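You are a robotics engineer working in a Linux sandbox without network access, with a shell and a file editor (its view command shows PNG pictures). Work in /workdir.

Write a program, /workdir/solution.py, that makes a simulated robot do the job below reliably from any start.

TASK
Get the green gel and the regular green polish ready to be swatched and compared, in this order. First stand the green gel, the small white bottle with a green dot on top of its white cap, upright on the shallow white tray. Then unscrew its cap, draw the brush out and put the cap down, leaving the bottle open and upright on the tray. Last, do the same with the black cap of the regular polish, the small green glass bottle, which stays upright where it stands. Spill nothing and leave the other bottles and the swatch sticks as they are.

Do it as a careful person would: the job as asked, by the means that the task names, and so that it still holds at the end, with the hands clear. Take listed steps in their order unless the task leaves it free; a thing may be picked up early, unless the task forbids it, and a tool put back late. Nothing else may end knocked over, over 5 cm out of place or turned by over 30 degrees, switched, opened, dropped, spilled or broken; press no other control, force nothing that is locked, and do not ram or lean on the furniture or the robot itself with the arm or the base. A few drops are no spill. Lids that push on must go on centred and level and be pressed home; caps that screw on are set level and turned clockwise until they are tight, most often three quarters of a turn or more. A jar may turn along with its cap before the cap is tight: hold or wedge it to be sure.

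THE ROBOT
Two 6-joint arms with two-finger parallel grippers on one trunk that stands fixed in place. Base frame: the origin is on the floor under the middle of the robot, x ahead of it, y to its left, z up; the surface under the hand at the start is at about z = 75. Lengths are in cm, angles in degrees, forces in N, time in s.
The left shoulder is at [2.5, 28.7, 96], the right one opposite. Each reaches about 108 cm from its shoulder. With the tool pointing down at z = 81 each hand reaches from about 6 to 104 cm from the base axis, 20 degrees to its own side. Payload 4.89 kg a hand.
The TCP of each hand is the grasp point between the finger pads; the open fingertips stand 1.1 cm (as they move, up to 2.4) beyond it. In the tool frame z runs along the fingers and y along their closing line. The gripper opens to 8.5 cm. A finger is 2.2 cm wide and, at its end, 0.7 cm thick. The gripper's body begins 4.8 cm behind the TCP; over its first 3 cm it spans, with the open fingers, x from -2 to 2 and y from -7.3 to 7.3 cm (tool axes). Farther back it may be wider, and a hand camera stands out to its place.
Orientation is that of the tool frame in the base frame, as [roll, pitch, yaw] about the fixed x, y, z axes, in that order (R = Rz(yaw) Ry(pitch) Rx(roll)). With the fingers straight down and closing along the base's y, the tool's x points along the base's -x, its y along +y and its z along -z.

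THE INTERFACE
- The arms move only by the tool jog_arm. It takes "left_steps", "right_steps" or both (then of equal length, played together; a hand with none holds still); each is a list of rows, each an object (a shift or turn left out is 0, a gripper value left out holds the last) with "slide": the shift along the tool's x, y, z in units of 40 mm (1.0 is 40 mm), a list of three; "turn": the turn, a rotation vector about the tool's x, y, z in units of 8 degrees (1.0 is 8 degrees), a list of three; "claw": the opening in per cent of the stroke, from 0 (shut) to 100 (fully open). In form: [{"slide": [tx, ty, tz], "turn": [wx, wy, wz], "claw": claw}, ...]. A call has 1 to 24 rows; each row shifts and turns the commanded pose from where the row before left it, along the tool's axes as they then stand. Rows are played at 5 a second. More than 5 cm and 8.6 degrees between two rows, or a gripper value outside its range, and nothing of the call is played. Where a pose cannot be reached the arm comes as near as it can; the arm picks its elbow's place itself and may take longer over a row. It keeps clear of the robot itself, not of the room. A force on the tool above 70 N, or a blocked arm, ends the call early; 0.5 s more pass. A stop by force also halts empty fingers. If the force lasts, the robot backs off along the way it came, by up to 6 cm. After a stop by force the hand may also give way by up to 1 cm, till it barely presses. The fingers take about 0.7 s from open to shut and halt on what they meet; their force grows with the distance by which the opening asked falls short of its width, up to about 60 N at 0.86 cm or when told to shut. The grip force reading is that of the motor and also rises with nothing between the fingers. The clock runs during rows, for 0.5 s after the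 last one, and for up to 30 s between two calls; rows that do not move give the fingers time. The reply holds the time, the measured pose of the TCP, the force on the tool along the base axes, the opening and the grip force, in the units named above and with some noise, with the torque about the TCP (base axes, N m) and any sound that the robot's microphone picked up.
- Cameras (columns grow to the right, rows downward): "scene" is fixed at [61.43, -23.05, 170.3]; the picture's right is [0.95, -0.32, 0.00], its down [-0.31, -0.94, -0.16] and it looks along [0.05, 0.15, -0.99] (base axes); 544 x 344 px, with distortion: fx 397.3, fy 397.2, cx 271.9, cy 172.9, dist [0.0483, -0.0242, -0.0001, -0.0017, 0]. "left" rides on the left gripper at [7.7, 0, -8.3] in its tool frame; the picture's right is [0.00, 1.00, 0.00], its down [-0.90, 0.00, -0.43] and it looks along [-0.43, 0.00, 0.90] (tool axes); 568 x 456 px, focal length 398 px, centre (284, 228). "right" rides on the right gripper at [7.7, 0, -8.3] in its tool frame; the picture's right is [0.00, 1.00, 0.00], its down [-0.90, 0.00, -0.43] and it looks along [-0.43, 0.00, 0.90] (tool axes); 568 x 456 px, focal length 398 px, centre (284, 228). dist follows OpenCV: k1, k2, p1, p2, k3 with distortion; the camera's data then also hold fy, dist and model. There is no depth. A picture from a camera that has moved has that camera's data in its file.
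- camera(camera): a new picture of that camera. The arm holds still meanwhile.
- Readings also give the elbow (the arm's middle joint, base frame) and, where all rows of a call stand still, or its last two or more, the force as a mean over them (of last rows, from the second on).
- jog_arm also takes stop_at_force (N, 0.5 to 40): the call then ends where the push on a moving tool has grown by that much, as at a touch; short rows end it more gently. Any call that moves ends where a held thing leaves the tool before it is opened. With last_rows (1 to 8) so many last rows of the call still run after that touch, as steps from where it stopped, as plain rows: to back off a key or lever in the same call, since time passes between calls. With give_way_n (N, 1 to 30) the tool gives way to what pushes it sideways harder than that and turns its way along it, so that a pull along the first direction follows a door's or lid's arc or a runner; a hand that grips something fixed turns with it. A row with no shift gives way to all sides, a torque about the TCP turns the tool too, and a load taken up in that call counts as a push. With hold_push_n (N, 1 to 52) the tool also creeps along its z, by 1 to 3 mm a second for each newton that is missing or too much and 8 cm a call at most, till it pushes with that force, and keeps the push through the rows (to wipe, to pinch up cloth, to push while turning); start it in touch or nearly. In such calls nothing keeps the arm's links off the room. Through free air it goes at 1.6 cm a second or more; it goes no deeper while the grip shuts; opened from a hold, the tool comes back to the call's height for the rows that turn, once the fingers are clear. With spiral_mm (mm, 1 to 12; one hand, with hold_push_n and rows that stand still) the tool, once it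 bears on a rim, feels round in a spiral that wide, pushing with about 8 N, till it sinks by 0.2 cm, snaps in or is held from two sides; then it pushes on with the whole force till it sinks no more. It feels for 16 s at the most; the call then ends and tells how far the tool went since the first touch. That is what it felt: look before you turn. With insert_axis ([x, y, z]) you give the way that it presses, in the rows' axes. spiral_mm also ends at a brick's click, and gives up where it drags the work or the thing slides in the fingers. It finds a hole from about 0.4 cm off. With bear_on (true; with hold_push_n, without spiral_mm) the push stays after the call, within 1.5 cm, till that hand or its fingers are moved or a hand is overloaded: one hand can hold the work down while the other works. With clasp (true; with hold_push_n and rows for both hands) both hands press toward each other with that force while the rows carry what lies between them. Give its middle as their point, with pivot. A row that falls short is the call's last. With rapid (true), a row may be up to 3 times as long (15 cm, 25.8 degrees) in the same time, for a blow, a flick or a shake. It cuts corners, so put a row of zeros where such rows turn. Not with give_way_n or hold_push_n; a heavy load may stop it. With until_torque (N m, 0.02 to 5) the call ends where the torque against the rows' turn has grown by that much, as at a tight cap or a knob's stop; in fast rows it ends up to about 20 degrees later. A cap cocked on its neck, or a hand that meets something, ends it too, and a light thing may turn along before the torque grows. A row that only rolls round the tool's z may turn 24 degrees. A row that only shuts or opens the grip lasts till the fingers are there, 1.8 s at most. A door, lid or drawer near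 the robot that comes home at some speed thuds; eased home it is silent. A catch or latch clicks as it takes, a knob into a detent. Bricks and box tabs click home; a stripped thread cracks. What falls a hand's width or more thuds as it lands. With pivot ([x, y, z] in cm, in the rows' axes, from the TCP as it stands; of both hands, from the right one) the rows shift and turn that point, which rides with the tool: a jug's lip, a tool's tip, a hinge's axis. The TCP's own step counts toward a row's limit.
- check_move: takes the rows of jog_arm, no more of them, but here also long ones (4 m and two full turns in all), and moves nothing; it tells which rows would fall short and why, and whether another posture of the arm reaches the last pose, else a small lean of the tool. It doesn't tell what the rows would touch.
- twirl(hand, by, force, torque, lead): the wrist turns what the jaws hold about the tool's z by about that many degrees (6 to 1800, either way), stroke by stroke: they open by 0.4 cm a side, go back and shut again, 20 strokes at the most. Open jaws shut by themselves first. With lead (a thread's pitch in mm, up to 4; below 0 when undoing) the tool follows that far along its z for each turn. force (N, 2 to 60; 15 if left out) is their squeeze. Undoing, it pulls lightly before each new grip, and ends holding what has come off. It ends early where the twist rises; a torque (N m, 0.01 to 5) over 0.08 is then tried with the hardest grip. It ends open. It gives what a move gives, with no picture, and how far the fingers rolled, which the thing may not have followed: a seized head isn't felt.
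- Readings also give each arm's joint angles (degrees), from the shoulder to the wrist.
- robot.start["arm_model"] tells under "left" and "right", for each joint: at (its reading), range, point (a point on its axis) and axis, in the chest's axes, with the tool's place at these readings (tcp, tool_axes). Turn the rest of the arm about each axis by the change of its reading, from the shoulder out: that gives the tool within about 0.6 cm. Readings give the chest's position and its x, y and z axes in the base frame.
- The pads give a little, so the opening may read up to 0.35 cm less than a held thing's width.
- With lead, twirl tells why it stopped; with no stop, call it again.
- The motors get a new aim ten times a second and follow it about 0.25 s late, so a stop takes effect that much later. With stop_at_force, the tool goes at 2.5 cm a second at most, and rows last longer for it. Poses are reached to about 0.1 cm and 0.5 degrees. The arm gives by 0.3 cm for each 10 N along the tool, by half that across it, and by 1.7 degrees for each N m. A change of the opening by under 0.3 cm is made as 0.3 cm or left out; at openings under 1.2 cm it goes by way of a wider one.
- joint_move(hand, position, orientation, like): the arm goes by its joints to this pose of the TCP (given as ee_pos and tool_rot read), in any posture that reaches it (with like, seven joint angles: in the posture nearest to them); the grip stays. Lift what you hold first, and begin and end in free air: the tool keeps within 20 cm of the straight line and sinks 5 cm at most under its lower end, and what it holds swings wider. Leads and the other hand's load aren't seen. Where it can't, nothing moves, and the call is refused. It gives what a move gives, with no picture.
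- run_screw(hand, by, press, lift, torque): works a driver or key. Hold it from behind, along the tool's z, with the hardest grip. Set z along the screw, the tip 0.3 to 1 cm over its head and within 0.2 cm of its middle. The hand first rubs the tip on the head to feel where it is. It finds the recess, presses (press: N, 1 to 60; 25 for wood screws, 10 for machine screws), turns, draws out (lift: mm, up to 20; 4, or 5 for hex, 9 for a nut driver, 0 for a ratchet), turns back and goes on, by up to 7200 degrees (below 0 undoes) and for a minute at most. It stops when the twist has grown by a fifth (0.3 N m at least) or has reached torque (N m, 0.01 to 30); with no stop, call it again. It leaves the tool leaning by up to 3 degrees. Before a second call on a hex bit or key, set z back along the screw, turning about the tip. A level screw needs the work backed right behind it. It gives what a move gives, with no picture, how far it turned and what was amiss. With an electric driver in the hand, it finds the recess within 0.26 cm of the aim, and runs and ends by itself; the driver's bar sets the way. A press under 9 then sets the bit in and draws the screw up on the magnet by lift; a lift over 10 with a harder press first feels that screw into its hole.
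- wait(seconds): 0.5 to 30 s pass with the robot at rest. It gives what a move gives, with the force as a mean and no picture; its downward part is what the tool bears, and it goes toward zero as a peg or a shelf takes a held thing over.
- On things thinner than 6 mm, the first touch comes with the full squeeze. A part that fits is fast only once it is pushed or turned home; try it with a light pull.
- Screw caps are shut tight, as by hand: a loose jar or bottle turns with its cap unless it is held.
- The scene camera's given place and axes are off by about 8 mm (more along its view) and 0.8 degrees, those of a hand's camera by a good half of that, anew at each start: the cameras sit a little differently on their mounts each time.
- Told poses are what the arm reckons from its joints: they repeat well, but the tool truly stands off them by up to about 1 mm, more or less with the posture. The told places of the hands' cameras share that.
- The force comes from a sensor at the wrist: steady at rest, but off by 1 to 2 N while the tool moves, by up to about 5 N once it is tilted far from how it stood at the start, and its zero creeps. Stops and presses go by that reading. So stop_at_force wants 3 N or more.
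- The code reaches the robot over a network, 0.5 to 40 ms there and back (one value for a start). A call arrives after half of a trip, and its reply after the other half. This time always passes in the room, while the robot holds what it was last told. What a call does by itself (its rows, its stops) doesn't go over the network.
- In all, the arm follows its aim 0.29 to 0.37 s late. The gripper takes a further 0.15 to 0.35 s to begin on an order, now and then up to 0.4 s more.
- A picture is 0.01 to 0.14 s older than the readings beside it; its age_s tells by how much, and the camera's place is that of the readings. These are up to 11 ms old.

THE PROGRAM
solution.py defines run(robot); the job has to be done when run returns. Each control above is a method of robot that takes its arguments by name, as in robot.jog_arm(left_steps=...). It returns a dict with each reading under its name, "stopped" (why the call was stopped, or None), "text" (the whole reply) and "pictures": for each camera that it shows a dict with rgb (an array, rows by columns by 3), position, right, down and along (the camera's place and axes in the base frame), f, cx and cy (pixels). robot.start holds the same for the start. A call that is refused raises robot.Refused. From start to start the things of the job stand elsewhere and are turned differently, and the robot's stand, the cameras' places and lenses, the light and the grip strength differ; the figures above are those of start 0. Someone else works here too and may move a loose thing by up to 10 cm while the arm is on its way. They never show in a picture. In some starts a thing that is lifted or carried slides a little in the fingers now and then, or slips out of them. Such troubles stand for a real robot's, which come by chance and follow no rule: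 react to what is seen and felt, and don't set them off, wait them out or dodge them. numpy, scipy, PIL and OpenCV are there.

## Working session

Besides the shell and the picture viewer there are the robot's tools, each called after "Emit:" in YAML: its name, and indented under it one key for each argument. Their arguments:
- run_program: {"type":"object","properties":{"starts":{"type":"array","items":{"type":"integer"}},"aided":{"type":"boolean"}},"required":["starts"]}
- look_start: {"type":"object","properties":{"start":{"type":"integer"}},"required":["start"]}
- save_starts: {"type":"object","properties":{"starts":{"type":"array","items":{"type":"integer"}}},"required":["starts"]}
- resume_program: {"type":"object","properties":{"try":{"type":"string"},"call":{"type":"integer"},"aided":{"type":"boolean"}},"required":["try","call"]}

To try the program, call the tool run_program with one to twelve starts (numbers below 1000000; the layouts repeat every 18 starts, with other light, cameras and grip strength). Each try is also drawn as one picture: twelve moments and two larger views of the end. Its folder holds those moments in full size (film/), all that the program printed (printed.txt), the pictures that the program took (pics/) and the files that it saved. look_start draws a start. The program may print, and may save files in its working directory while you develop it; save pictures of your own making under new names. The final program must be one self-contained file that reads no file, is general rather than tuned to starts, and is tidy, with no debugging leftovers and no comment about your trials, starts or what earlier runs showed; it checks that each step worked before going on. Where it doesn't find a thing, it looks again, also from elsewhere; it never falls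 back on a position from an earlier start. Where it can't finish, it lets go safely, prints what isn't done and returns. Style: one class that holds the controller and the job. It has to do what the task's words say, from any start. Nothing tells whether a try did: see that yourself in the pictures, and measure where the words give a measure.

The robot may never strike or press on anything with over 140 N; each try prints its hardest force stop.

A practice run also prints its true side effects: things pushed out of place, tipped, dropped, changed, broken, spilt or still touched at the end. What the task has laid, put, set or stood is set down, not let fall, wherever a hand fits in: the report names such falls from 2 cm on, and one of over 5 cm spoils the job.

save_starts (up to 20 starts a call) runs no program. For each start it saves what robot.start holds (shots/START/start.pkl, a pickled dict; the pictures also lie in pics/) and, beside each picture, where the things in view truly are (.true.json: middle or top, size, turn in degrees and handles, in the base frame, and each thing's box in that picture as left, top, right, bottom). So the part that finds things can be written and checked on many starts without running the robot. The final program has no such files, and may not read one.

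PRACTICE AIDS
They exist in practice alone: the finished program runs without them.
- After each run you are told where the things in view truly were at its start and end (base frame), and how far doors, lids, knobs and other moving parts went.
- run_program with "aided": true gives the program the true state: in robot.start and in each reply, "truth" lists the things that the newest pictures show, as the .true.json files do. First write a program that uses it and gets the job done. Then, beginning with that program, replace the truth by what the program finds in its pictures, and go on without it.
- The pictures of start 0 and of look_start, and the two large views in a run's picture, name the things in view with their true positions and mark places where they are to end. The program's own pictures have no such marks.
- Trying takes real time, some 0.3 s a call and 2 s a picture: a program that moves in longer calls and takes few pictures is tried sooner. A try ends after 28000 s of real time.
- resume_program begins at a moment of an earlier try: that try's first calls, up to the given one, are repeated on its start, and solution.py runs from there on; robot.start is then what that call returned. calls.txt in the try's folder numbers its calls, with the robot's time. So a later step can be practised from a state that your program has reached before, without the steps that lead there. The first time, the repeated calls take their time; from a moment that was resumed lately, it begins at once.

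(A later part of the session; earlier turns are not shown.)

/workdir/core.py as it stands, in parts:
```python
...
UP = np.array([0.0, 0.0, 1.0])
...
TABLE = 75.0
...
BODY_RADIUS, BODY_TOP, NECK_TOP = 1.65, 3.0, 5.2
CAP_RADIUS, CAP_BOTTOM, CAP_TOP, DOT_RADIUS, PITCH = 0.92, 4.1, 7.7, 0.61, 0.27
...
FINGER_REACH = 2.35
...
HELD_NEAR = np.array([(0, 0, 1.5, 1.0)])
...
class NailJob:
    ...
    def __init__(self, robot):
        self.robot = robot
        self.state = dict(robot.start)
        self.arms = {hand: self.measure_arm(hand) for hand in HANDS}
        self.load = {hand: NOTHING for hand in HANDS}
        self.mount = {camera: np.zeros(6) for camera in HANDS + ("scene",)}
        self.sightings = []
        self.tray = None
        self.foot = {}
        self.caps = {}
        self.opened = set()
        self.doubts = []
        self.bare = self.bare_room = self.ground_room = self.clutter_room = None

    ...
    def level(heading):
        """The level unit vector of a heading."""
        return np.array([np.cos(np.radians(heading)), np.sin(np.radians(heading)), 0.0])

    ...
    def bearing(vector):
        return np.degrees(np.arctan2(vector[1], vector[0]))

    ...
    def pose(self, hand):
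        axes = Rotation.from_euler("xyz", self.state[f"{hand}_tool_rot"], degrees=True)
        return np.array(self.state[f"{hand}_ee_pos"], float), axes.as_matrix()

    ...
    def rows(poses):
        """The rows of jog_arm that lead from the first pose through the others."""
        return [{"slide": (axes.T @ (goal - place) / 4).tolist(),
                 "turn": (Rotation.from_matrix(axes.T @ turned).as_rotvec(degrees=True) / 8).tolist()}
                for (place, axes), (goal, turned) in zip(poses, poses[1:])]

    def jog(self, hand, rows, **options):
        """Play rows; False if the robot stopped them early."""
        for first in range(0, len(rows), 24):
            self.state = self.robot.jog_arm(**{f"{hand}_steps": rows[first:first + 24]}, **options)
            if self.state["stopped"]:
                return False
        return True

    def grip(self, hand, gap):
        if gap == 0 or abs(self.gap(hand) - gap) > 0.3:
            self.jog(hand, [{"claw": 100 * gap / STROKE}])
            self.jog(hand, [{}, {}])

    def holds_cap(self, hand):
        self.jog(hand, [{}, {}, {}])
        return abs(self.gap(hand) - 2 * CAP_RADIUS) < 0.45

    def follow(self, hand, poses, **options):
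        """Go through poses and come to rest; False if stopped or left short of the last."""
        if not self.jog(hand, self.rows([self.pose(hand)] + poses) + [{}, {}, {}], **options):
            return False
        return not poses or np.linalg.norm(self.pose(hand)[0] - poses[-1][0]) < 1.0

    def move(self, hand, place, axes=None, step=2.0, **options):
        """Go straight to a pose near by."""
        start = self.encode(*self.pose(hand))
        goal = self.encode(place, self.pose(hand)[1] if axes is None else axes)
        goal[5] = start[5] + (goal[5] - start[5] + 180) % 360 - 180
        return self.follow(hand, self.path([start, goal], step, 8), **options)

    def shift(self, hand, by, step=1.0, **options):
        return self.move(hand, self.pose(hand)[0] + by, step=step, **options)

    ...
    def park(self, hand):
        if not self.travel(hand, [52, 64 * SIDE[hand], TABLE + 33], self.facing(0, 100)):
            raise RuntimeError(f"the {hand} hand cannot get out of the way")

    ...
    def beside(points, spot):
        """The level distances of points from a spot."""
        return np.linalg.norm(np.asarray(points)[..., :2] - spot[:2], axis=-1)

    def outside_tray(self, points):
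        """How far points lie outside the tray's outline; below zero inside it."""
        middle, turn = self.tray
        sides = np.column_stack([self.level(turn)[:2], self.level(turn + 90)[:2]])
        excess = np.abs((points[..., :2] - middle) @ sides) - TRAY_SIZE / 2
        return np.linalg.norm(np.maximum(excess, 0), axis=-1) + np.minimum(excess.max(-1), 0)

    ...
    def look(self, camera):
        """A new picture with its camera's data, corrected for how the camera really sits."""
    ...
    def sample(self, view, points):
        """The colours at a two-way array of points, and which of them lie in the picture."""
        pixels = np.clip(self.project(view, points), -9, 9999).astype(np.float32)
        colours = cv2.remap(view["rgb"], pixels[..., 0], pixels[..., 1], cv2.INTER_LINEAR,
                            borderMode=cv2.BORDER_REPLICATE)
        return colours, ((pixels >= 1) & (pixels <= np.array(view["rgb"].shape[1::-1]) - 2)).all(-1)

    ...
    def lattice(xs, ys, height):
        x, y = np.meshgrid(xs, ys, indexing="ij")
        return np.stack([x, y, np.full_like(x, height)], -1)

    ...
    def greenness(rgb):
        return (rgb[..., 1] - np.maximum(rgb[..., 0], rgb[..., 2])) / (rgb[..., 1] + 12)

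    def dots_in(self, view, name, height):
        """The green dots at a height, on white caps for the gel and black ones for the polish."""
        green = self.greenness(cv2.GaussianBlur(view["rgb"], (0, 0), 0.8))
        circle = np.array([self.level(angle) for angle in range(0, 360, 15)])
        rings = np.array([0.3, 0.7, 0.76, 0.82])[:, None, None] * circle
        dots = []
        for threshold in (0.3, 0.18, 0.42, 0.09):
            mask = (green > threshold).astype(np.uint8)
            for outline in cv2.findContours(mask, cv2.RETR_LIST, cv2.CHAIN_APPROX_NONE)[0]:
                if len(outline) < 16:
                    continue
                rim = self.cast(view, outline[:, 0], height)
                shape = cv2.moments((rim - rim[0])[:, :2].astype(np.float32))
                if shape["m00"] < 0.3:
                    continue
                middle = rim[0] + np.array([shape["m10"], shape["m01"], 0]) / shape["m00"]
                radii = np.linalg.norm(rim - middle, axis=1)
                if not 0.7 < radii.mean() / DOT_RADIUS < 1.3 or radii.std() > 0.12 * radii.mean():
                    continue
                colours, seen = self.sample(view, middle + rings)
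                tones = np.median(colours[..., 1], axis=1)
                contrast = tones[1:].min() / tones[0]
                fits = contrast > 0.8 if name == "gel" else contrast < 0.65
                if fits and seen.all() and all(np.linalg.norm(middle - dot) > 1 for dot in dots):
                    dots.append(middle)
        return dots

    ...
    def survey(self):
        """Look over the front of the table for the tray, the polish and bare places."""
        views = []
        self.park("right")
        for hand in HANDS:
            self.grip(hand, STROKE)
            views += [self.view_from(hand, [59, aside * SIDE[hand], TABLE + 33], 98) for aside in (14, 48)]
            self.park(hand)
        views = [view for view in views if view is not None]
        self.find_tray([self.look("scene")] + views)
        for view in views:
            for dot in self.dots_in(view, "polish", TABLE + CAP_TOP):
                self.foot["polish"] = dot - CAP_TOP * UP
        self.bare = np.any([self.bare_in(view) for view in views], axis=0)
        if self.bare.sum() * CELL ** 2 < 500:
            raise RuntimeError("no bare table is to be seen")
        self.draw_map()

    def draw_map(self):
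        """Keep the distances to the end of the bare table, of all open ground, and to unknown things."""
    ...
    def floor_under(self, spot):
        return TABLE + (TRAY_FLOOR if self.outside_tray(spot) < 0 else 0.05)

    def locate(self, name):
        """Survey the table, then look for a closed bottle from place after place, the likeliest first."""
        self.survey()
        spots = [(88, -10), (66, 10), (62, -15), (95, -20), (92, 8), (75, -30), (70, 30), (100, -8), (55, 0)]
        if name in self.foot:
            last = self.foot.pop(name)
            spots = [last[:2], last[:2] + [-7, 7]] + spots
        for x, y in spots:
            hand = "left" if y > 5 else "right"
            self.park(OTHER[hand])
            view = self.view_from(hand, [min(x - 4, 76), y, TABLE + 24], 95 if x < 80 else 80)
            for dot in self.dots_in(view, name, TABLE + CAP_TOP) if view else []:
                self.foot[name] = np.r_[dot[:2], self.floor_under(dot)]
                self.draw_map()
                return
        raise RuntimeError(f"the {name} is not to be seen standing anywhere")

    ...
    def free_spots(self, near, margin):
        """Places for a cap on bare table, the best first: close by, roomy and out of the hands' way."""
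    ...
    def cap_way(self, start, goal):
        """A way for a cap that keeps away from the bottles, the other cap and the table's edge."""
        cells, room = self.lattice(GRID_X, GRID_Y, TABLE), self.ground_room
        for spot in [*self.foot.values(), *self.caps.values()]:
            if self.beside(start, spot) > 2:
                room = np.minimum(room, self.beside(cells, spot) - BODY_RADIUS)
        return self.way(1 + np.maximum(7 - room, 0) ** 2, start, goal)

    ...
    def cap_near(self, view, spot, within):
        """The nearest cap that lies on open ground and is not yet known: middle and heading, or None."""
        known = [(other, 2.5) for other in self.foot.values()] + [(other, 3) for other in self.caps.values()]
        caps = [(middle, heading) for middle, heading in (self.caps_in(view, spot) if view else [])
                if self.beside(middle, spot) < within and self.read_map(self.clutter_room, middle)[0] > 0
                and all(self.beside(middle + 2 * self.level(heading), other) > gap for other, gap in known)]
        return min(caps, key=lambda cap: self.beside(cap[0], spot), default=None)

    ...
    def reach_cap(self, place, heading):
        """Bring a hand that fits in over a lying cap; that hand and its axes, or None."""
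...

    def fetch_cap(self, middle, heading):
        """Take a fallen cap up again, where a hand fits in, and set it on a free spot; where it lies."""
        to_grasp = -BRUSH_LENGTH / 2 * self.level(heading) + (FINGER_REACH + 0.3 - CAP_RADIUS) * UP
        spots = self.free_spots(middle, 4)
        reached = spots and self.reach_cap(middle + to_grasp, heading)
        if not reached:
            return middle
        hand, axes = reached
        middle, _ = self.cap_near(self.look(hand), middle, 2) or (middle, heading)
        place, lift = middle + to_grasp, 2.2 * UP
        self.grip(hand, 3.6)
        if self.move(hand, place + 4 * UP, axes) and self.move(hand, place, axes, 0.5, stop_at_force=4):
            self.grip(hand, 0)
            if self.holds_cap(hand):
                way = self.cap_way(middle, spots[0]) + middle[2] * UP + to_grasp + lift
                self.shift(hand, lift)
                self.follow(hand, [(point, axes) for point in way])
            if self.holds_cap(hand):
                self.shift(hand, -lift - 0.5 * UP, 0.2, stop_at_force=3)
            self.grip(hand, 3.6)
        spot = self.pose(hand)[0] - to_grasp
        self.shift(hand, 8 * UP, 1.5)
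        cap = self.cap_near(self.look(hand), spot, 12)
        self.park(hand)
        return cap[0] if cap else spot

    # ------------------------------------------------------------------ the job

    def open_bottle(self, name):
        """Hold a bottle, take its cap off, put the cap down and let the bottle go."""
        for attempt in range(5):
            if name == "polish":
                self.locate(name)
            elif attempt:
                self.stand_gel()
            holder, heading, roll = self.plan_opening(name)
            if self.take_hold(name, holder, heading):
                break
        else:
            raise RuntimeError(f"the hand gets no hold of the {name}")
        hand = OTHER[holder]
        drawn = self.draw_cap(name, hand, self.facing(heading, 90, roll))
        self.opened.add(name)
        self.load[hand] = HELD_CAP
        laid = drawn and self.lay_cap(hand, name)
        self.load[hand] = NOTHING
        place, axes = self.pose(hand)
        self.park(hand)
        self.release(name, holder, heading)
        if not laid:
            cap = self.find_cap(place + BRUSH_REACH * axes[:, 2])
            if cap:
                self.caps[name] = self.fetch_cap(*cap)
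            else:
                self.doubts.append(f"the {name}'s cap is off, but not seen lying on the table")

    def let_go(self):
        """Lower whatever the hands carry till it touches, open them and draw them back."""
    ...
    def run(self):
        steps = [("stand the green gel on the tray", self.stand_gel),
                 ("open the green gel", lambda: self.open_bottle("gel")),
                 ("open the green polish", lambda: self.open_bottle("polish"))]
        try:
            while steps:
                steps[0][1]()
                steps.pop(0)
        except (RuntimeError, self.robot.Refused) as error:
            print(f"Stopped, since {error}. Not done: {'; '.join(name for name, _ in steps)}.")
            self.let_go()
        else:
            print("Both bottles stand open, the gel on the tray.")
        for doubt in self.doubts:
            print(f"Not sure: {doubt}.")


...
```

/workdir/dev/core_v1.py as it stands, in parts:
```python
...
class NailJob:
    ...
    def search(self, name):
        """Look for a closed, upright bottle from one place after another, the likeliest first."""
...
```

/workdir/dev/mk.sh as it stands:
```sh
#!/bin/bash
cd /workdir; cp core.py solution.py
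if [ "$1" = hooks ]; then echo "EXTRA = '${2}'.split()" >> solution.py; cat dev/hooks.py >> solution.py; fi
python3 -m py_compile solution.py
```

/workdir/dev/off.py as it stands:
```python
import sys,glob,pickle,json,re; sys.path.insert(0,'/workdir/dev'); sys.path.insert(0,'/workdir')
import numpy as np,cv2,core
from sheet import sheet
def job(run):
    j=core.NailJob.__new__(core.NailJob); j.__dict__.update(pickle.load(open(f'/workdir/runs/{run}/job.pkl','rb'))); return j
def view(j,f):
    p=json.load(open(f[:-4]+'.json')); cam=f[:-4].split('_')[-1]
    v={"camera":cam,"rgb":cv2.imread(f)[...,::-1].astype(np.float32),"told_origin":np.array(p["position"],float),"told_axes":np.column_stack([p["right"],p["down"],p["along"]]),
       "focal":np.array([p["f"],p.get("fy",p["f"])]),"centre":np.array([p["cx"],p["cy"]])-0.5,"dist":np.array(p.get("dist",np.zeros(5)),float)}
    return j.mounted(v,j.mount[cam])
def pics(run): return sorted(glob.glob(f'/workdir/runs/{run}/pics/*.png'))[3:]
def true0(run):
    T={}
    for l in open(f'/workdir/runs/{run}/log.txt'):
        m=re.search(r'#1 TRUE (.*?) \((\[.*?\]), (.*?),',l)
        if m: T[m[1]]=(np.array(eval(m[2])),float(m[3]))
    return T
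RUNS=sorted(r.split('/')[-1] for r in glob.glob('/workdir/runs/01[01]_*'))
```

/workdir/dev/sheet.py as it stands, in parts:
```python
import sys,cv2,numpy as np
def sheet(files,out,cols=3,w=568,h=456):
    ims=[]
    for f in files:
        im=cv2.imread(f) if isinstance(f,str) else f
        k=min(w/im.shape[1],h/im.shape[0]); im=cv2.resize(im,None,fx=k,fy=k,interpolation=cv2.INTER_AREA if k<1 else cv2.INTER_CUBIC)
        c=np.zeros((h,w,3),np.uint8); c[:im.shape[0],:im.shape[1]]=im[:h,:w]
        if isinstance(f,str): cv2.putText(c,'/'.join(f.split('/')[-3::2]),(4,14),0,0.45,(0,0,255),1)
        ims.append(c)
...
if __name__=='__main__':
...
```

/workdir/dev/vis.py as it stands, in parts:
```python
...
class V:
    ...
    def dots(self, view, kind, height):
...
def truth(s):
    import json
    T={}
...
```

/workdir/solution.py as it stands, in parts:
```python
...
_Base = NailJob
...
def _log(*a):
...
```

```bash
cd /workdir && grep -v ' pic ' runs/013_start33/log.txt | sed -n '/#26[0-9] t=.*plan_laying/,$p' | cut -c1-260; echo; grep -v ' pic ' runs/013_start26/log.txt | sed -n '/plan_carry/,/set_down/p' | head -12 | cut -c1-160; ls runs/013_start33/pics | tail -12; cd dev; python3 sheet.py 3 460 $(ls ../runs/013_start33/pics/*.png | tail -3) ../runs/013_start33/film/11*.png ../runs/013_start21/film/11*.png ../runs/013_start32/film/10*.png
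```

```text
#264 t=438.0 plan_laying(right,polish) -> ([58.0, -49.0, 75.0],(([66.73, 13.06, 89.53],arr),([67.02, 11.11, 89.53],arr),([67.02, 9.12, 88.02],arr),([67.02, 8.13, 87.23],arr)),([56.38, -51.81, 77.82],arr)) [1s]   
   #265 !! jog_arm t=444.0 stopped in row 20 (right hand): the held thing left the tool; the commanded pose is now the measured one ['stopped in row 20 (right hand): the held thing left the tool; the commanded pose is now the measured one']
   #265 TRUE brush cap ([69.2, -18.4, 75.9], -55.0, 91)
#266 t=445.3 lay_cap(right,polish) -> False [24s]   
#269 t=451.6 grip(left,3.80) -> None [6s]   (3.81, '[0.85, 1.42, 0.85]')
#271 t=454.2 grip(left,6.50) -> None [5s]   (6.51, '[0.88, 1.33, 0.83]')
#273 t=456.7 stands_open({..},polish) -> True [0s]   
#278 t=469.2 grip(right,8.50) -> None [3s]   (8.52, '[-0.87, -0.48, -0.59]')
#280 t=472.9 cap_near({..},[67.56, -21.04, 78.13],25) -> ([68.98, -18.58, 76.22],31.49) [0s]   
#280 t=472.9 find_cap([67.56, -21.04, 78.13]) -> ([68.98, -18.58, 76.22],31.49) [12s]   
#282 t=476.8 reach_cap([67.53, -19.47, 77.95],31.49) -> (right,arr) [6s]   
#283 t=476.8 cap_near({..},[68.98, -18.58, 76.22],2) -> ([69.08, -18.59, 75.97],31.90) [0s]   
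#285 t=479.7 grip(right,3.60) -> None [4s]   (3.63, '[-0.31, -0.14, -0.15]')
   #287 !! jog_arm t=483.9 stopped in row 9 (right hand): the force on the tool changed by as much as was asked; the commanded pose now lies on the row's line, as far along as the tool got ["stopped in row 9 (right hand): the force on the tool changed by as mu
#289 t=486.4 cap_near({..},[69.1, -18.56, 76.86],12) -> ([69.1, -18.57, 75.97],31.94) [0s]   
#290 t=490.4 fetch_cap([68.98, -18.58, 76.22],31.49) -> [69.1, -18.57, 75.97] [26s]   
#290 t=490.4 open_bottle(polish) -> None [497s]   
mounts [-0.4, 0.34, 0.04, -0.12, -0.13, -0.0] [-0.23, 0.04, 0.05, 0.0, -0.08, 0.01]

#37 t=59.8 plan_carry(arr,[61.5, -12.0, 75.0]) -> ([93.23, -9.53, 77.0],[90.43, -10.24, 77.0],[87.54, -10.5, 77.0],[84.63, -10.5, 77.0]) [0s]   
#40 t=61.6 carry_gel(right,arr) -> [-0.22, -0.02, 8.98] [7s]   
   #43 !! jog_arm t=65.5 stopped in row 4 (right hand): the force on the tool changed by as much as was asked; the commanded pose now lies on the row's line, as
   #44 TRUE green gel bottle ([93.0, -9.4, 77.7], -120.0, 0)
#45 t=67.8 grip(right,3.60) -> None [5s]   (3.6, '[-0.12, -0.37, 0.03]')
#45 t=67.8 set_down(right,[-0.22, -0.02, 8.98]) -> None [12s]   
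#83 t=132.8 plan_carry(arr,[61.5, -11.5, 75.0]) -> ([93.16, -9.37, 77.0],[90.24, -9.92, 77.0],[87.25, -10.0, 77.0],[84.27, -10.0, 77.0]) [0s]   
   #85 TRUE green gel bottle ([93.0, -9.4, 79.6], -120.0, 0)
   #87 TRUE green gel bottle ([90.2, -10.0, 79.6], -120.0, 0)
   #89 TRUE green gel bottle ([87.1, -10.0, 79.7], -120.0, 0)
   #91 TRUE green gel bottle ([84.1, -10.0, 79.6], -120.0, 0)
   #93 TRUE green gel bottle ([81.2, -10.0, 79.6], -120.0, 0)
256_right.json
256_right.png
258_right.json
258_right.png
313_left.json
313_left.png
321_right.json
321_right.png
324_right.json
324_right.png
330_right.json
330_right.png
```

View /workdir/dev/s.png

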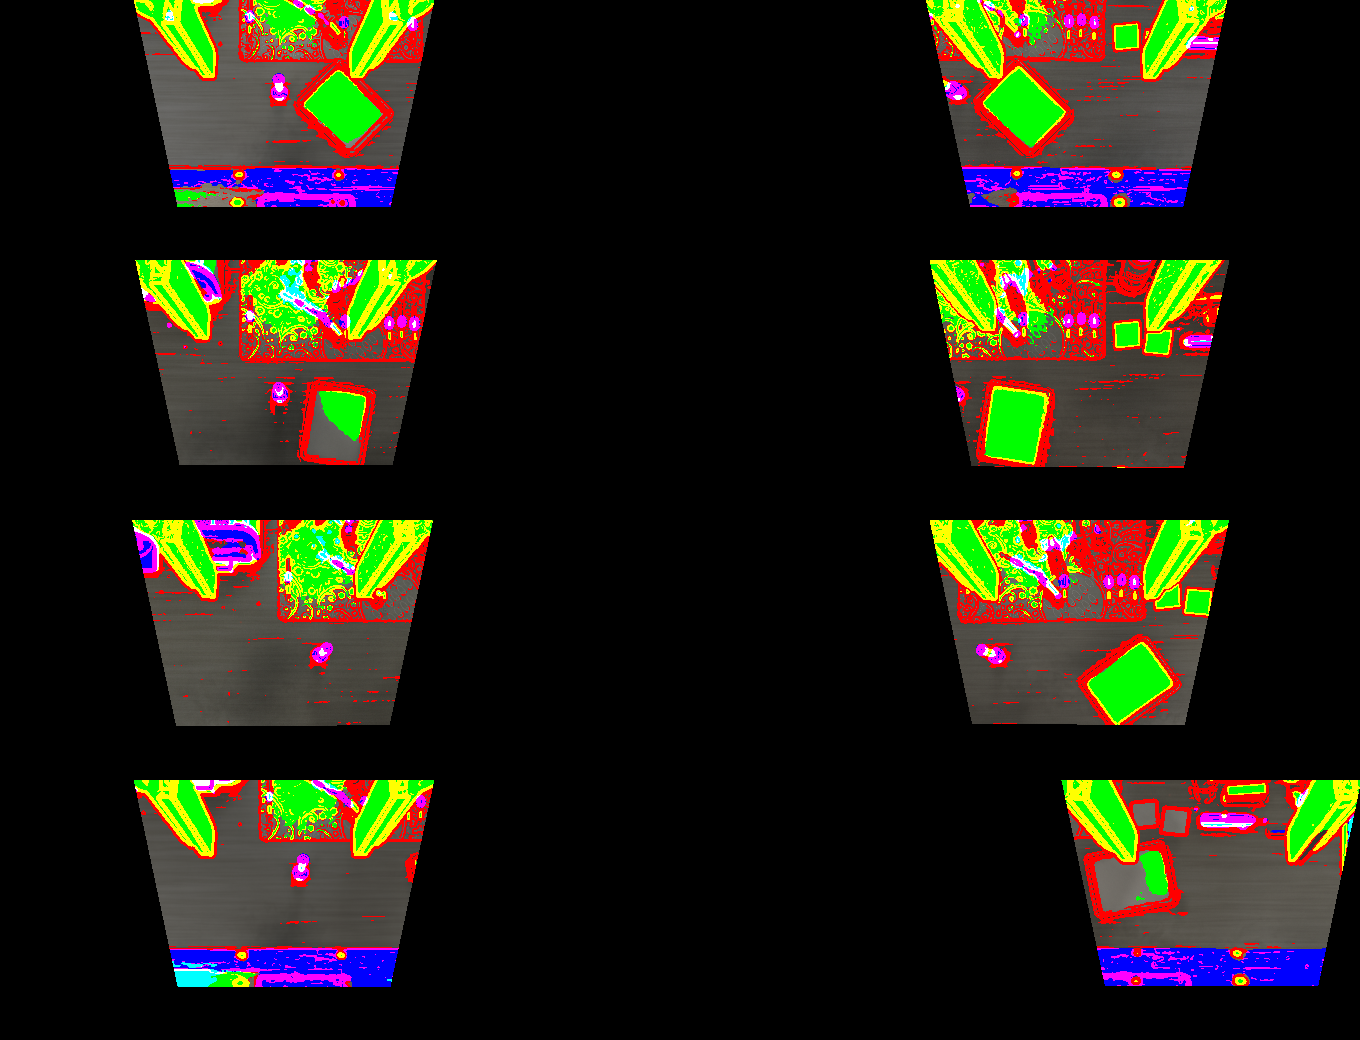

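```bash
cd /workdir; cat dev/sheet.py | head -20; python3 dev/sheet.py 3 420 $(ls runs/013_start33/pics/*.png | tail -3) runs/013_start33/film/11*.png runs/013_start21/film/11*.png runs/013_start32/film/10*.png; ls -la dev/s.png
```

```text
import sys,cv2,numpy as np
def sheet(files,out,cols=3,w=568,h=456):
    ims=[]
    for f in files:
        im=cv2.imread(f) if isinstance(f,str) else f
        k=min(w/im.shape[1],h/im.shape[0]); im=cv2.resize(im,None,fx=k,fy=k,interpolation=cv2.INTER_AREA if k<1 else cv2.INTER_CUBIC)
        c=np.zeros((h,w,3),np.uint8); c[:im.shape[0],:im.shape[1]]=im[:h,:w]
        if isinstance(f,str): cv2.putText(c,'/'.join(f.split('/')[-3::2]),(4,14),0,0.45,(0,0,255),1)
        ims.append(c)
    while len(ims)%cols: ims.append(np.zeros((h,w,3),np.uint8))
    cv2.imwrite(out,np.vstack([np.hstack(ims[i:i+cols]) for i in range(0,len(ims),cols)]))
if __name__=='__main__':
    cols=int(sys.argv[1]); w=int(sys.argv[2]); sheet(sys.argv[3:],'dev/s.png',cols,w,int(w*456/568))
-rw-r--r-- 1 agent agent 1033551 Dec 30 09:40 dev/s.png
```

View /workdir/dev/s.png

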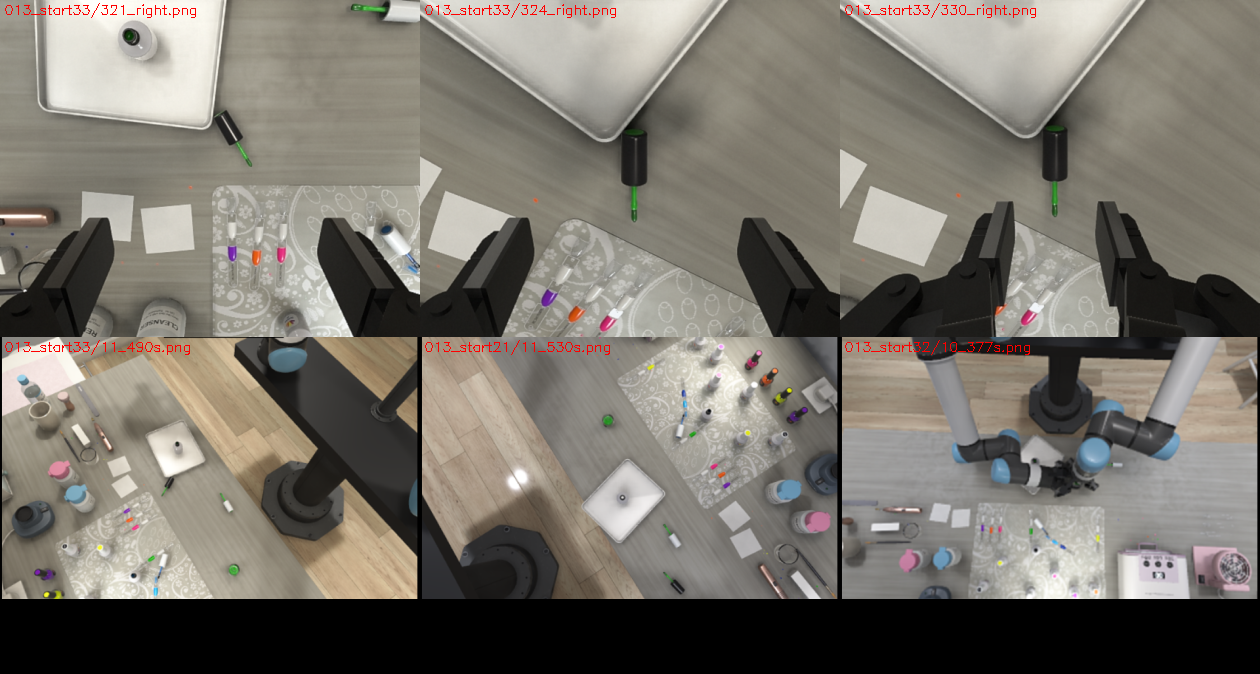

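```bash
cd /workdir/dev && cat > t21.py <<'E'
from off import *
from core import *
from multiprocessing import Pool
def one(run):
    j=job(run); T=true0(run); out=[]; pol=T['green polish bottle'][0]; gel=T['green gel bottle'][0]; tray=T['white swatch tray'][0]
    for f in pics(run):
        if 'scene' in f: continue
        v=view(j,f)
        for name in ('gel','polish'):
            for d in j.dots_in(v,name,TABLE+CAP_TOP):
                span=np.linspace(-.3,.3,5); c=np.median(j.sample(v,d+j.lattice(span,span,0.))[0].reshape(-1,3),0)
                if name=='polish': good=j.beside(d,pol)<3
                else: good=j.beside(d,gel)<3 or j.beside(d,tray)<10 or v['origin'][2]<100
                out.append((run,f.split('/')[-1],name,bool(good),np.round(d[:2]-pol[:2],1).tolist(),c.round().tolist(),round(float(j.greenness(c)),2),round(v['origin'][2])))
    return out
if __name__=='__main__':
    runs=sorted(r.split('/')[-1] for r in glob.glob('/workdir/runs/01[0-3]_*'))
    R=sum(Pool(4).map(one,runs),[]); pickle.dump(R,open('dots.pkl','wb'))
    for name in ('gel','polish'):
        g=[r[6] for r in R if r[2]==name and r[3]]; print(name,len(g),np.percentile(g,[0,1,5,50]))
    bad=[r for r in R if not r[3]]; print(len(bad))
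    for b in bad[:25]: print(b)
E
time python3 t21.py
```

```text
gel 734 [0.13 0.26 0.35 0.69]
polish 437 [0.46   0.5508 0.628  0.72  ]
36
('010_start1', '276_right.png', 'polish', False, [-6.9, -41.0], [36.0, 81.0, 27.0], 0.48, 91)
('010_start1', '291_left.png', 'polish', False, [-0.8, 4.0], [41.0, 164.0, 29.0], 0.7, 90)
('010_start2', '274_left.png', 'polish', False, [-0.8, 4.2], [32.0, 131.0, 26.0], 0.69, 90)
('010_start3', '269_right.png', 'polish', False, [-3.0, -41.3], [25.0, 58.0, 22.0], 0.47, 91)
('010_start4', '269_right.png', 'polish', False, [-8.9, -6.7], [31.0, 59.0, 22.0], 0.4, 91)
('010_start4', '284_left.png', 'polish', False, [-0.8, 4.0], [34.0, 145.0, 26.0], 0.7, 90)
('010_start6', '270_right.png', 'polish', False, [-10.3, -55.7], [33.0, 100.0, 25.0], 0.6, 90)
('010_start6', '285_left.png', 'polish', False, [-0.7, 4.1], [42.0, 156.0, 33.0], 0.68, 90)
('011_start13', '275_right.png', 'polish', False, [-10.1, -55.9], [31.0, 93.0, 23.0], 0.59, 91)
('011_start13', '291_left.png', 'polish', False, [-1.4, 4.0], [41.0, 157.0, 34.0], 0.69, 90)
('011_start14', '269_right.png', 'polish', False, [-1.1, -41.2], [33.0, 82.0, 27.0], 0.52, 91)
('011_start14', '285_left.png', 'polish', False, [-1.0, 4.2], [39.0, 153.0, 34.0], 0.69, 90)
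('011_start18', '275_right.png', 'polish', False, [-10.9, -3.5], [21.0, 48.0, 17.0], 0.44, 91)
('011_start18', '283_right.png', 'polish', False, [-2.9, -2.9], [35.0, 111.0, 32.0], 0.62, 96)
('011_start18', '290_left.png', 'polish', False, [-0.8, 4.1], [38.0, 153.0, 30.0], 0.7, 90)
('011_start19', '276_right.png', 'polish', False, [-6.9, -41.1], [27.0, 65.0, 25.0], 0.48, 91)
('011_start19', '291_left.png', 'polish', False, [-0.5, 4.2], [36.0, 154.0, 32.0], 0.71, 90)
('011_start7', '270_right.png', 'polish', False, [-0.0, -49.5], [29.0, 87.0, 20.0], 0.59, 91)
('011_start7', '285_left.png', 'polish', False, [-0.9, 3.9], [40.0, 160.0, 33.0], 0.7, 91)
('011_start8', '219_right.png', 'polish', False, [11.8, -8.2], [39.0, 130.0, 34.0], 0.64, 98)
('011_start8', '270_right.png', 'polish', False, [-7.0, -48.0], [29.0, 85.0, 25.0], 0.58, 91)
('011_start8', '285_left.png', 'polish', False, [-0.4, 4.0], [39.0, 157.0, 33.0], 0.7, 91)
('011_start9', '168_left.png', 'polish', False, [-11.8, 24.9], [31.0, 112.0, 29.0], 0.65, 91)
('011_start9', '276_right.png', 'polish', False, [-4.1, -51.2], [33.0, 78.0, 31.0], 0.5, 91)
('011_start9', '291_left.png', 'polish', False, [-1.3, 4.3], [45.0, 171.0, 40.0], 0.69, 90)
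real	0m22.854s
user	0m41.371s
sys	0m1.413s
```

```bash
cd /workdir/dev && cat > t22.py <<'E'
from off import *
from core import *
res={'gel':[], 'polish':[]}
for run in sorted(r.split('/')[-1] for r in glob.glob('/workdir/runs/01[23]_*')):
    j=job(run); L=open(f'/workdir/runs/{run}/log.txt').read().split('\n'); P=pics(run); k=-1; hold=[]
    for l in L:
        if ' pic ' in l: k+=1
        m=re.search(r'(stands_open)\(\{..\},(\w+)\)',l); m2=re.search(r'still_there\((\w+),(\w+)\)',l)
        if m2: hold.append((k,m2[2]))
        if m:
            name=m[2]
            def vals(v):
                toward = j.bearing(v["origin"] - j.foot[name])
                def patch(low, high, left, right):
                    points = (j.foot[name] + 0.6 * j.level(toward) + np.linspace(low, high, 9)[:, None, None] * UP + np.linspace(left, right, 9)[:, None] * j.level(toward + 90))
                    return j.sample(v, points)[0]
                body, neck, beside = patch(1.5, 3.0, -0.5, 0.5), patch(4.5, 5.7, -0.7, 0.7), patch(4.5, 5.7, -3, 3)
                return (np.percentile(neck, 25)/np.median(body),) if name=='gel' else (np.median(j.greenness(body)),np.median(neck)/np.percentile(beside, 60))
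            closed=[kk for kk,n in hold if n==name][-1]
            res[name].append(vals(view(j,P[k]))+vals(view(j,P[closed])))
for n in res: print(n); print(np.round(np.array(res[n],float).T,2))
E
python3 t22.py
```

```text
gel
[[0.11 0.15 0.14 0.21 0.12 0.12 0.12 0.12 0.15 0.21 0.15 0.17 0.14 0.15
  0.11 0.16 0.11]
 [0.95 0.97 0.99 0.86 1.07 1.   1.01 0.94 1.01 0.82 1.07 1.05 1.   1.13
  1.04 1.05 1.04]]
polish
[[0.65 0.68 0.69 0.7  0.67 0.69 0.68 0.7  0.7  0.67 0.69 0.65 0.69 0.71
  0.66 0.67]
 [0.8  0.82 0.78 0.83 0.76 0.8  0.82 0.84 0.83 0.77 0.78 0.77 0.82 0.8
  0.81 0.8 ]
 [0.62 0.63 0.64 0.63 0.61 0.65 0.62 0.66 0.65 0.66 0.64 0.64 0.63 0.65
  0.58 0.63]
 [0.18 0.2  0.19 0.18 0.2  0.2  0.2  0.22 0.2  0.21 0.21 0.19 0.19 0.17
  0.21 0.19]]
```

```bash
cd /workdir/dev && cat > t23.py <<'E'
from off import *
from core import *
R=pickle.load(open('dots.pkl','rb'))
print([r for r in R if not r[3] and (r[2]=='gel' or r[7]>100 or r[6]<0.35)])
print(sorted([r for r in R if r[2]=='gel' and r[3]],key=lambda r:r[6])[:4])
# greenest other things on the mat in the locate picture of the gel
runs=sorted(r.split('/')[-1] for r in glob.glob('/workdir/runs/01[23]_*'))
ims=[]
for run in runs:
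    j=job(run); T=true0(run); gel=T['green gel bottle'][0]; v=view(j,pics(run)[5])
    xs=np.arange(gel[0]+22,gel[0]-8,-.12); ys=np.arange(gel[1]+28,gel[1]-16,-.12); pl=j.lattice(xs,ys,TABLE+CAP_TOP)
    c,s=j.sample(v,pl); g=ndimage.minimum_filter(j.greenness(cv2.GaussianBlur(c,(0,0),1)),5)*s*(j.beside(pl,gel)>2.5)
    k=np.unravel_index(g.argmax(),g.shape); print(run,round(float(g.max()),2),np.round(pl[k][:2]-gel[:2],1),c[k].round(),end=' | ')
    ims.append((c*s[...,None])[...,::-1].astype(np.uint8))
sheet(ims[:6],'s.png',3,367,250)
E
python3 t23.py
```

```text
[]
[('013_start27', '056_right.png', 'gel', True, [20.2, -18.6], [135.0, 164.0, 142.0], 0.13, 88), ('013_start32', '027_right.png', 'gel', True, [27.2, -19.7], [181.0, 234.0, 173.0], 0.22, 96), ('011_start10', '138_right.png', 'gel', True, [27.2, -19.7], [156.0, 212.0, 160.0], 0.23, 96), ('013_start26', '110_right.png', 'gel', True, [24.8, -19.3], [108.0, 142.0, 98.0], 0.23, 90)]
012_start10 0.07 [11.1 -2.4] [103. 111.  14.] | 012_start11 0.09 [11.  -1.3] [130. 144.  30.] | 012_start12 0.07 [ 9.4 -0.9] [124. 136.  36.] | 012_start17 0.06 [ 9.  -1.2] [155. 167.  50.] | 012_start19 0.06 [ 8.3 -3.1] [136. 146.  46.] | 012_start2 0.07 [10.6 -0.2] [158. 175.  24.] | 012_start20 0.1 [10.4 -0.4] [143. 161.  38.] | 012_start5 0.07 [10.5 -1.2] [60. 68.  0.] | 013_start10 0.07 [11.1 -2. ] [144. 158.  23.] | 013_start19 0.06 [ 8.3 -3.1] [136. 147.  45.] | 013_start21 0.06 [ 8.1 -2.6] [156. 167.  51.] | 013_start22 0.05 [ 8.  -2.4] [152. 162.  39.] | 013_start24 0.06 [ 9.2 -1.5] [105. 116.  11.] | 013_start26 0.06 [ 9.2 -1.6] [77. 85.  1.] | 013_start27 0.1 [ 9.2 -2.4] [145. 162.  35.] | 013_start32 0.06 [ 8.2 -1. ] [84. 92. 22.] | 013_start33 0.08 [ 9.4 -2.2] [158. 173.  37.] | 013_start34 0.08 [ 9.5 -2.6] [74. 82.  6.]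 | 
```

View /workdir/dev/s.png

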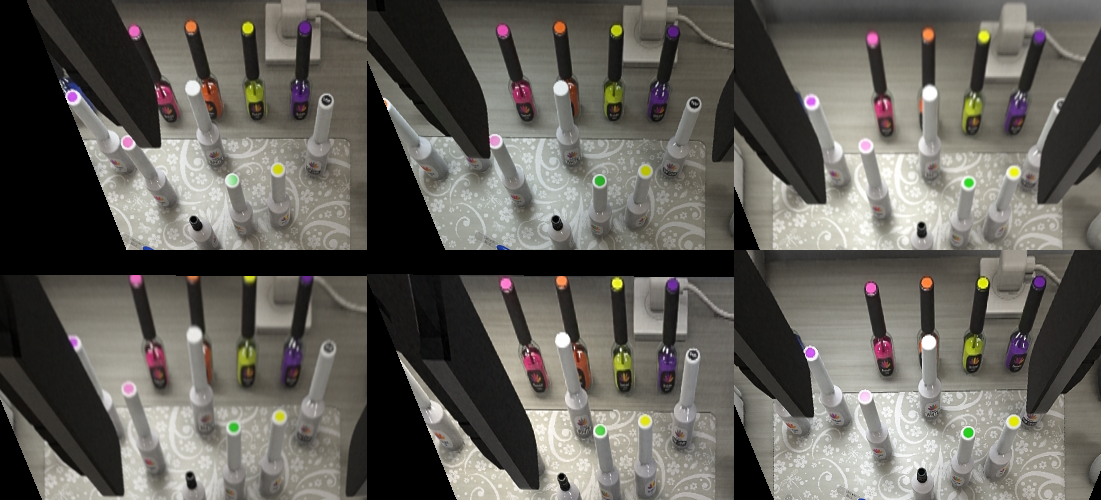

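```bash
cd /workdir && python3 - <<'E'
s=open('core.py').read()
def rep(a,b,n=1):
    global s
    assert s.count(a)==n,(a,s.count(a))
    s=s.replace(a,b)
rep('''                tones = np.median(colours[..., 1], axis=1)
                contrast = tones[1:].min() / tones[0]
                fits = contrast > 0.8 if name == "gel" else contrast < 0.65
                if fits and seen.all() and all(np.linalg.norm(middle - dot) > 1 for dot in dots):
                    dots.append(middle)
''','''                (red, tone, blue), *around = np.median(colours, axis=1)
                contrast = min(colour[1] for colour in around) / tone
                fits = contrast > 0.8 if name == "gel" else contrast < 0.65
                pure = abs(red - blue) < 1.5 * (tone - max(red, blue))
                if fits and pure and seen.all() and all(np.linalg.norm(middle - dot) > 1 for dot in dots):
                    dots.append(middle)
''')
rep('''        for view in views:
            for dot in self.dots_in(view, "polish", TABLE + CAP_TOP):
                self.foot["polish"] = dot - CAP_TOP * UP
''','''        for view in views:
            self.note_bottle(view, "polish")
''')
rep('''            for dot in self.dots_in(view, name, TABLE + CAP_TOP) if view else []:
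                self.foot[name] = np.r_[dot[:2], self.floor_under(dot)]
                self.draw_map()
''','''            if view and self.note_bottle(view, name):
                self.draw_map()
''')
rep('''    def locate(self, name):
''','''    def note_bottle(self, view, name):
        """Note where a picture shows a closed bottle; False if it shows none."""
        for dot in self.dots_in(view, name, TABLE + CAP_TOP):
            if all(self.beside(dot, self.foot[other]) > 2 * BODY_RADIUS for other in self.opened):
                self.foot[name] = np.r_[dot[:2], self.floor_under(dot)]
                return True
        return False

    def locate(self, name):
''')
a=s.index('    def fetch_cap('); b=s.index('    # ------------------------------------------------------------------ the job')
s=s[:a]+'''    def grasp_offset(self, middle, heading):
        """From a lying cap's middle to the hand's place on it, with the fingers off the tray's rim."""
        along, across = self.level(heading), self.level(heading + 90)
        fingers = self.lattice((-1.1, 0, 1.1), (-2.6, -1.8, 1.8, 2.6), 0.0) @ [along, across, UP]
        back = max((1.7, 0.6, 2.7), key=lambda back: min(
            1.0, np.abs(self.outside_tray(middle - back * along + fingers) + 0.4).min()))
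        return (FINGER_REACH + 0.3 - CAP_RADIUS) * UP - back * along

    def fetch_cap(self, name, middle, heading):
        """Take a fallen cap up again and set it down on a free spot; False if it stays where it fell."""
        offset, spots = self.grasp_offset(middle, heading), self.free_spots(middle, 4)
        reached = spots and self.reach_cap(middle + offset, heading)
        if not reached:
            self.caps[name] = middle
            return False
        hand, axes = reached
        middle, _ = self.cap_near(self.look(hand), middle, 2) or (middle, heading)
        place, lift, held = middle + offset, 2.2 * UP, False
        self.grip(hand, 3.6)
        if self.move(hand, place + 4 * UP, axes) and self.move(hand, place, axes, 0.5, stop_at_force=4):
            self.grip(hand, 0)
            if self.holds_cap(hand):
                way = self.cap_way(middle, spots[0]) + middle[2] * UP + offset + lift
                self.shift(hand, lift)
                self.follow(hand, [(point, axes) for point in way])
                held = self.holds_cap(hand)
            if held:
                self.shift(hand, -lift - 0.5 * UP, 0.2, stop_at_force=3)
            self.grip(hand, 3.6)
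        spot = self.pose(hand)[0] - offset
        self.shift(hand, 8 * UP, 1.5)
        cap = self.cap_near(self.look(hand), spot, 12)
        self.caps[name] = cap[0] if cap else spot
        self.park(hand)
        return held

'''+s[b:]
rep('''            if cap:
                self.caps[name] = self.fetch_cap(*cap)
            else:
                self.doubts.append(f"the {name}'s cap is off, but not seen lying on the table")
''','''            if not cap:
                self.notes.append(f"The {name}'s cap is off, but is not seen lying on the table.")
            elif not self.fetch_cap(name, *cap):
                self.notes.append(f"The {name}'s cap slipped from the fingers and lies where it fell.")
''')
rep('self.doubts = []','self.notes = []')
rep('''        for doubt in self.doubts:
            print(f"Not sure: {doubt}.")
''','''        for note in self.notes:
            print(note)
''')
open('core.py','w').write(s)
E
cd dev && python3 t21.py | head -3; cat > faults.py <<'E'


# ---- dev faults (aided runs only), keyed by layout
_TRAYS = {0: (64.6, -22.6), 3: (62.4, -6.3), 4: (62.5, -15.4), 6: (59.2, -26.2), 7: (56.7, -22.6), 8: (62.2, -11.4), 9: (54.7, -14.7), 13: (59.2, -27.1), 14: (64.5, -11.2), 16: (59.8, -17.6)}
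_count = {}
def _layout(self):
    c = self.robot.truth.get("white swatch tray", [(0, 0)])[0]
    return next((k for k, v in _TRAYS.items() if np.hypot(v[0] - c[0], v[1] - c[1]) < 0.35), None)
def _after(name, fn):
    f = getattr(_Base, name)
    def g(self, *a, **k):
        r = f(self, *a, **k)
        key = (name,) + tuple(x for x in a if x in ("gel", "polish")) if all(not isinstance(x, np.ndarray) for x in a) else (name,) + tuple(x for x in a if isinstance(x, str) and x in ("gel", "polish"))
        if r is not False: _count[key] = _count.get(key, 0) + 1
        out = fn(self, _layout(self), key, _count.get(key, 0) if r is not False else -1, a)
        return r if out is None else out
    setattr(_Base, name, g)
def _shift(self, name, by):
    self.foot[name] = self.foot[name] + [*by, 0]; _log("FAULT shift", name, by)
def _f(self, L, key, n, a):
    if L == 0 and key == ("locate", "gel") and n == 1: _shift(self, "gel", (-5, -4))
    if L == 0 and key == ("pinpoint", "gel") and n == 1: _shift(self, "gel", (-6, -1))
    if L in (3, 4) and key == ("locate", "gel") and n == 1:
        side = self.level(self.tray[1] + 90)[:2]; side = side * -np.sign(side[1])
        self.tray = (self.tray[0] + side * (7.0 if L == 3 else 10.5), self.tray[1]); self.draw_map(); _log("FAULT tray", self.tray)
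    if L == 6 and key == ("pinpoint", "gel") and n == 2: _shift(self, "gel", (3, -3))
    if L == 6 and key == ("locate", "polish") and n == 1: _shift(self, "polish", (0, 8))
    if L == 6 and key == ("pinpoint", "polish") and n == 1: _shift(self, "polish", (-4, 3))
    if key == ("unscrew",) and ((L == 9 and n == 1) or (L == 13 and n in (1, 2)) or (L == 16 and n == 2)):
        hand = a[0]; self.shift(hand, {9: 2.0, 13: 5.8, 16: 3.6}[L] * UP, 0.5); self.grip(hand, 2.6); _log("FAULT cap dropped"); return False
for _n in ("locate", "pinpoint", "unscrew"): _after(_n, _f)
_move = _Base.move
def _slippy(self, hand, place, axes=None, step=2.0, **o):
    L = _layout(self)
    if L in (7, 8, 14) and self.load[hand] is HELD_NEAR and step == 1.5 and "slip" not in _count:
        here = self.pose(hand)[0]
        if (L == 7 and here[0] < 84.5) or (L == 8 and self.outside_tray(here) < 1.6) or (L == 14 and here[0] < 93):
            _count["slip"] = 1; _log("FAULT gel slips")
            self.jog(hand, [{"claw": 30}] + self.rows([self.pose(hand), (here + (place - here) * 0.6, axes)]))
            return False
    return _move(self, hand, place, axes, step, **o)
_Base.move = _slippy
E
cd .. && dev/mk.sh hooks && cat dev/faults.py >> solution.py && python3 -m py_compile solution.py
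```

```text
gel 734 [0.13 0.26 0.35 0.69]
polish 437 [0.46   0.5508 0.628  0.72  ]
36
```

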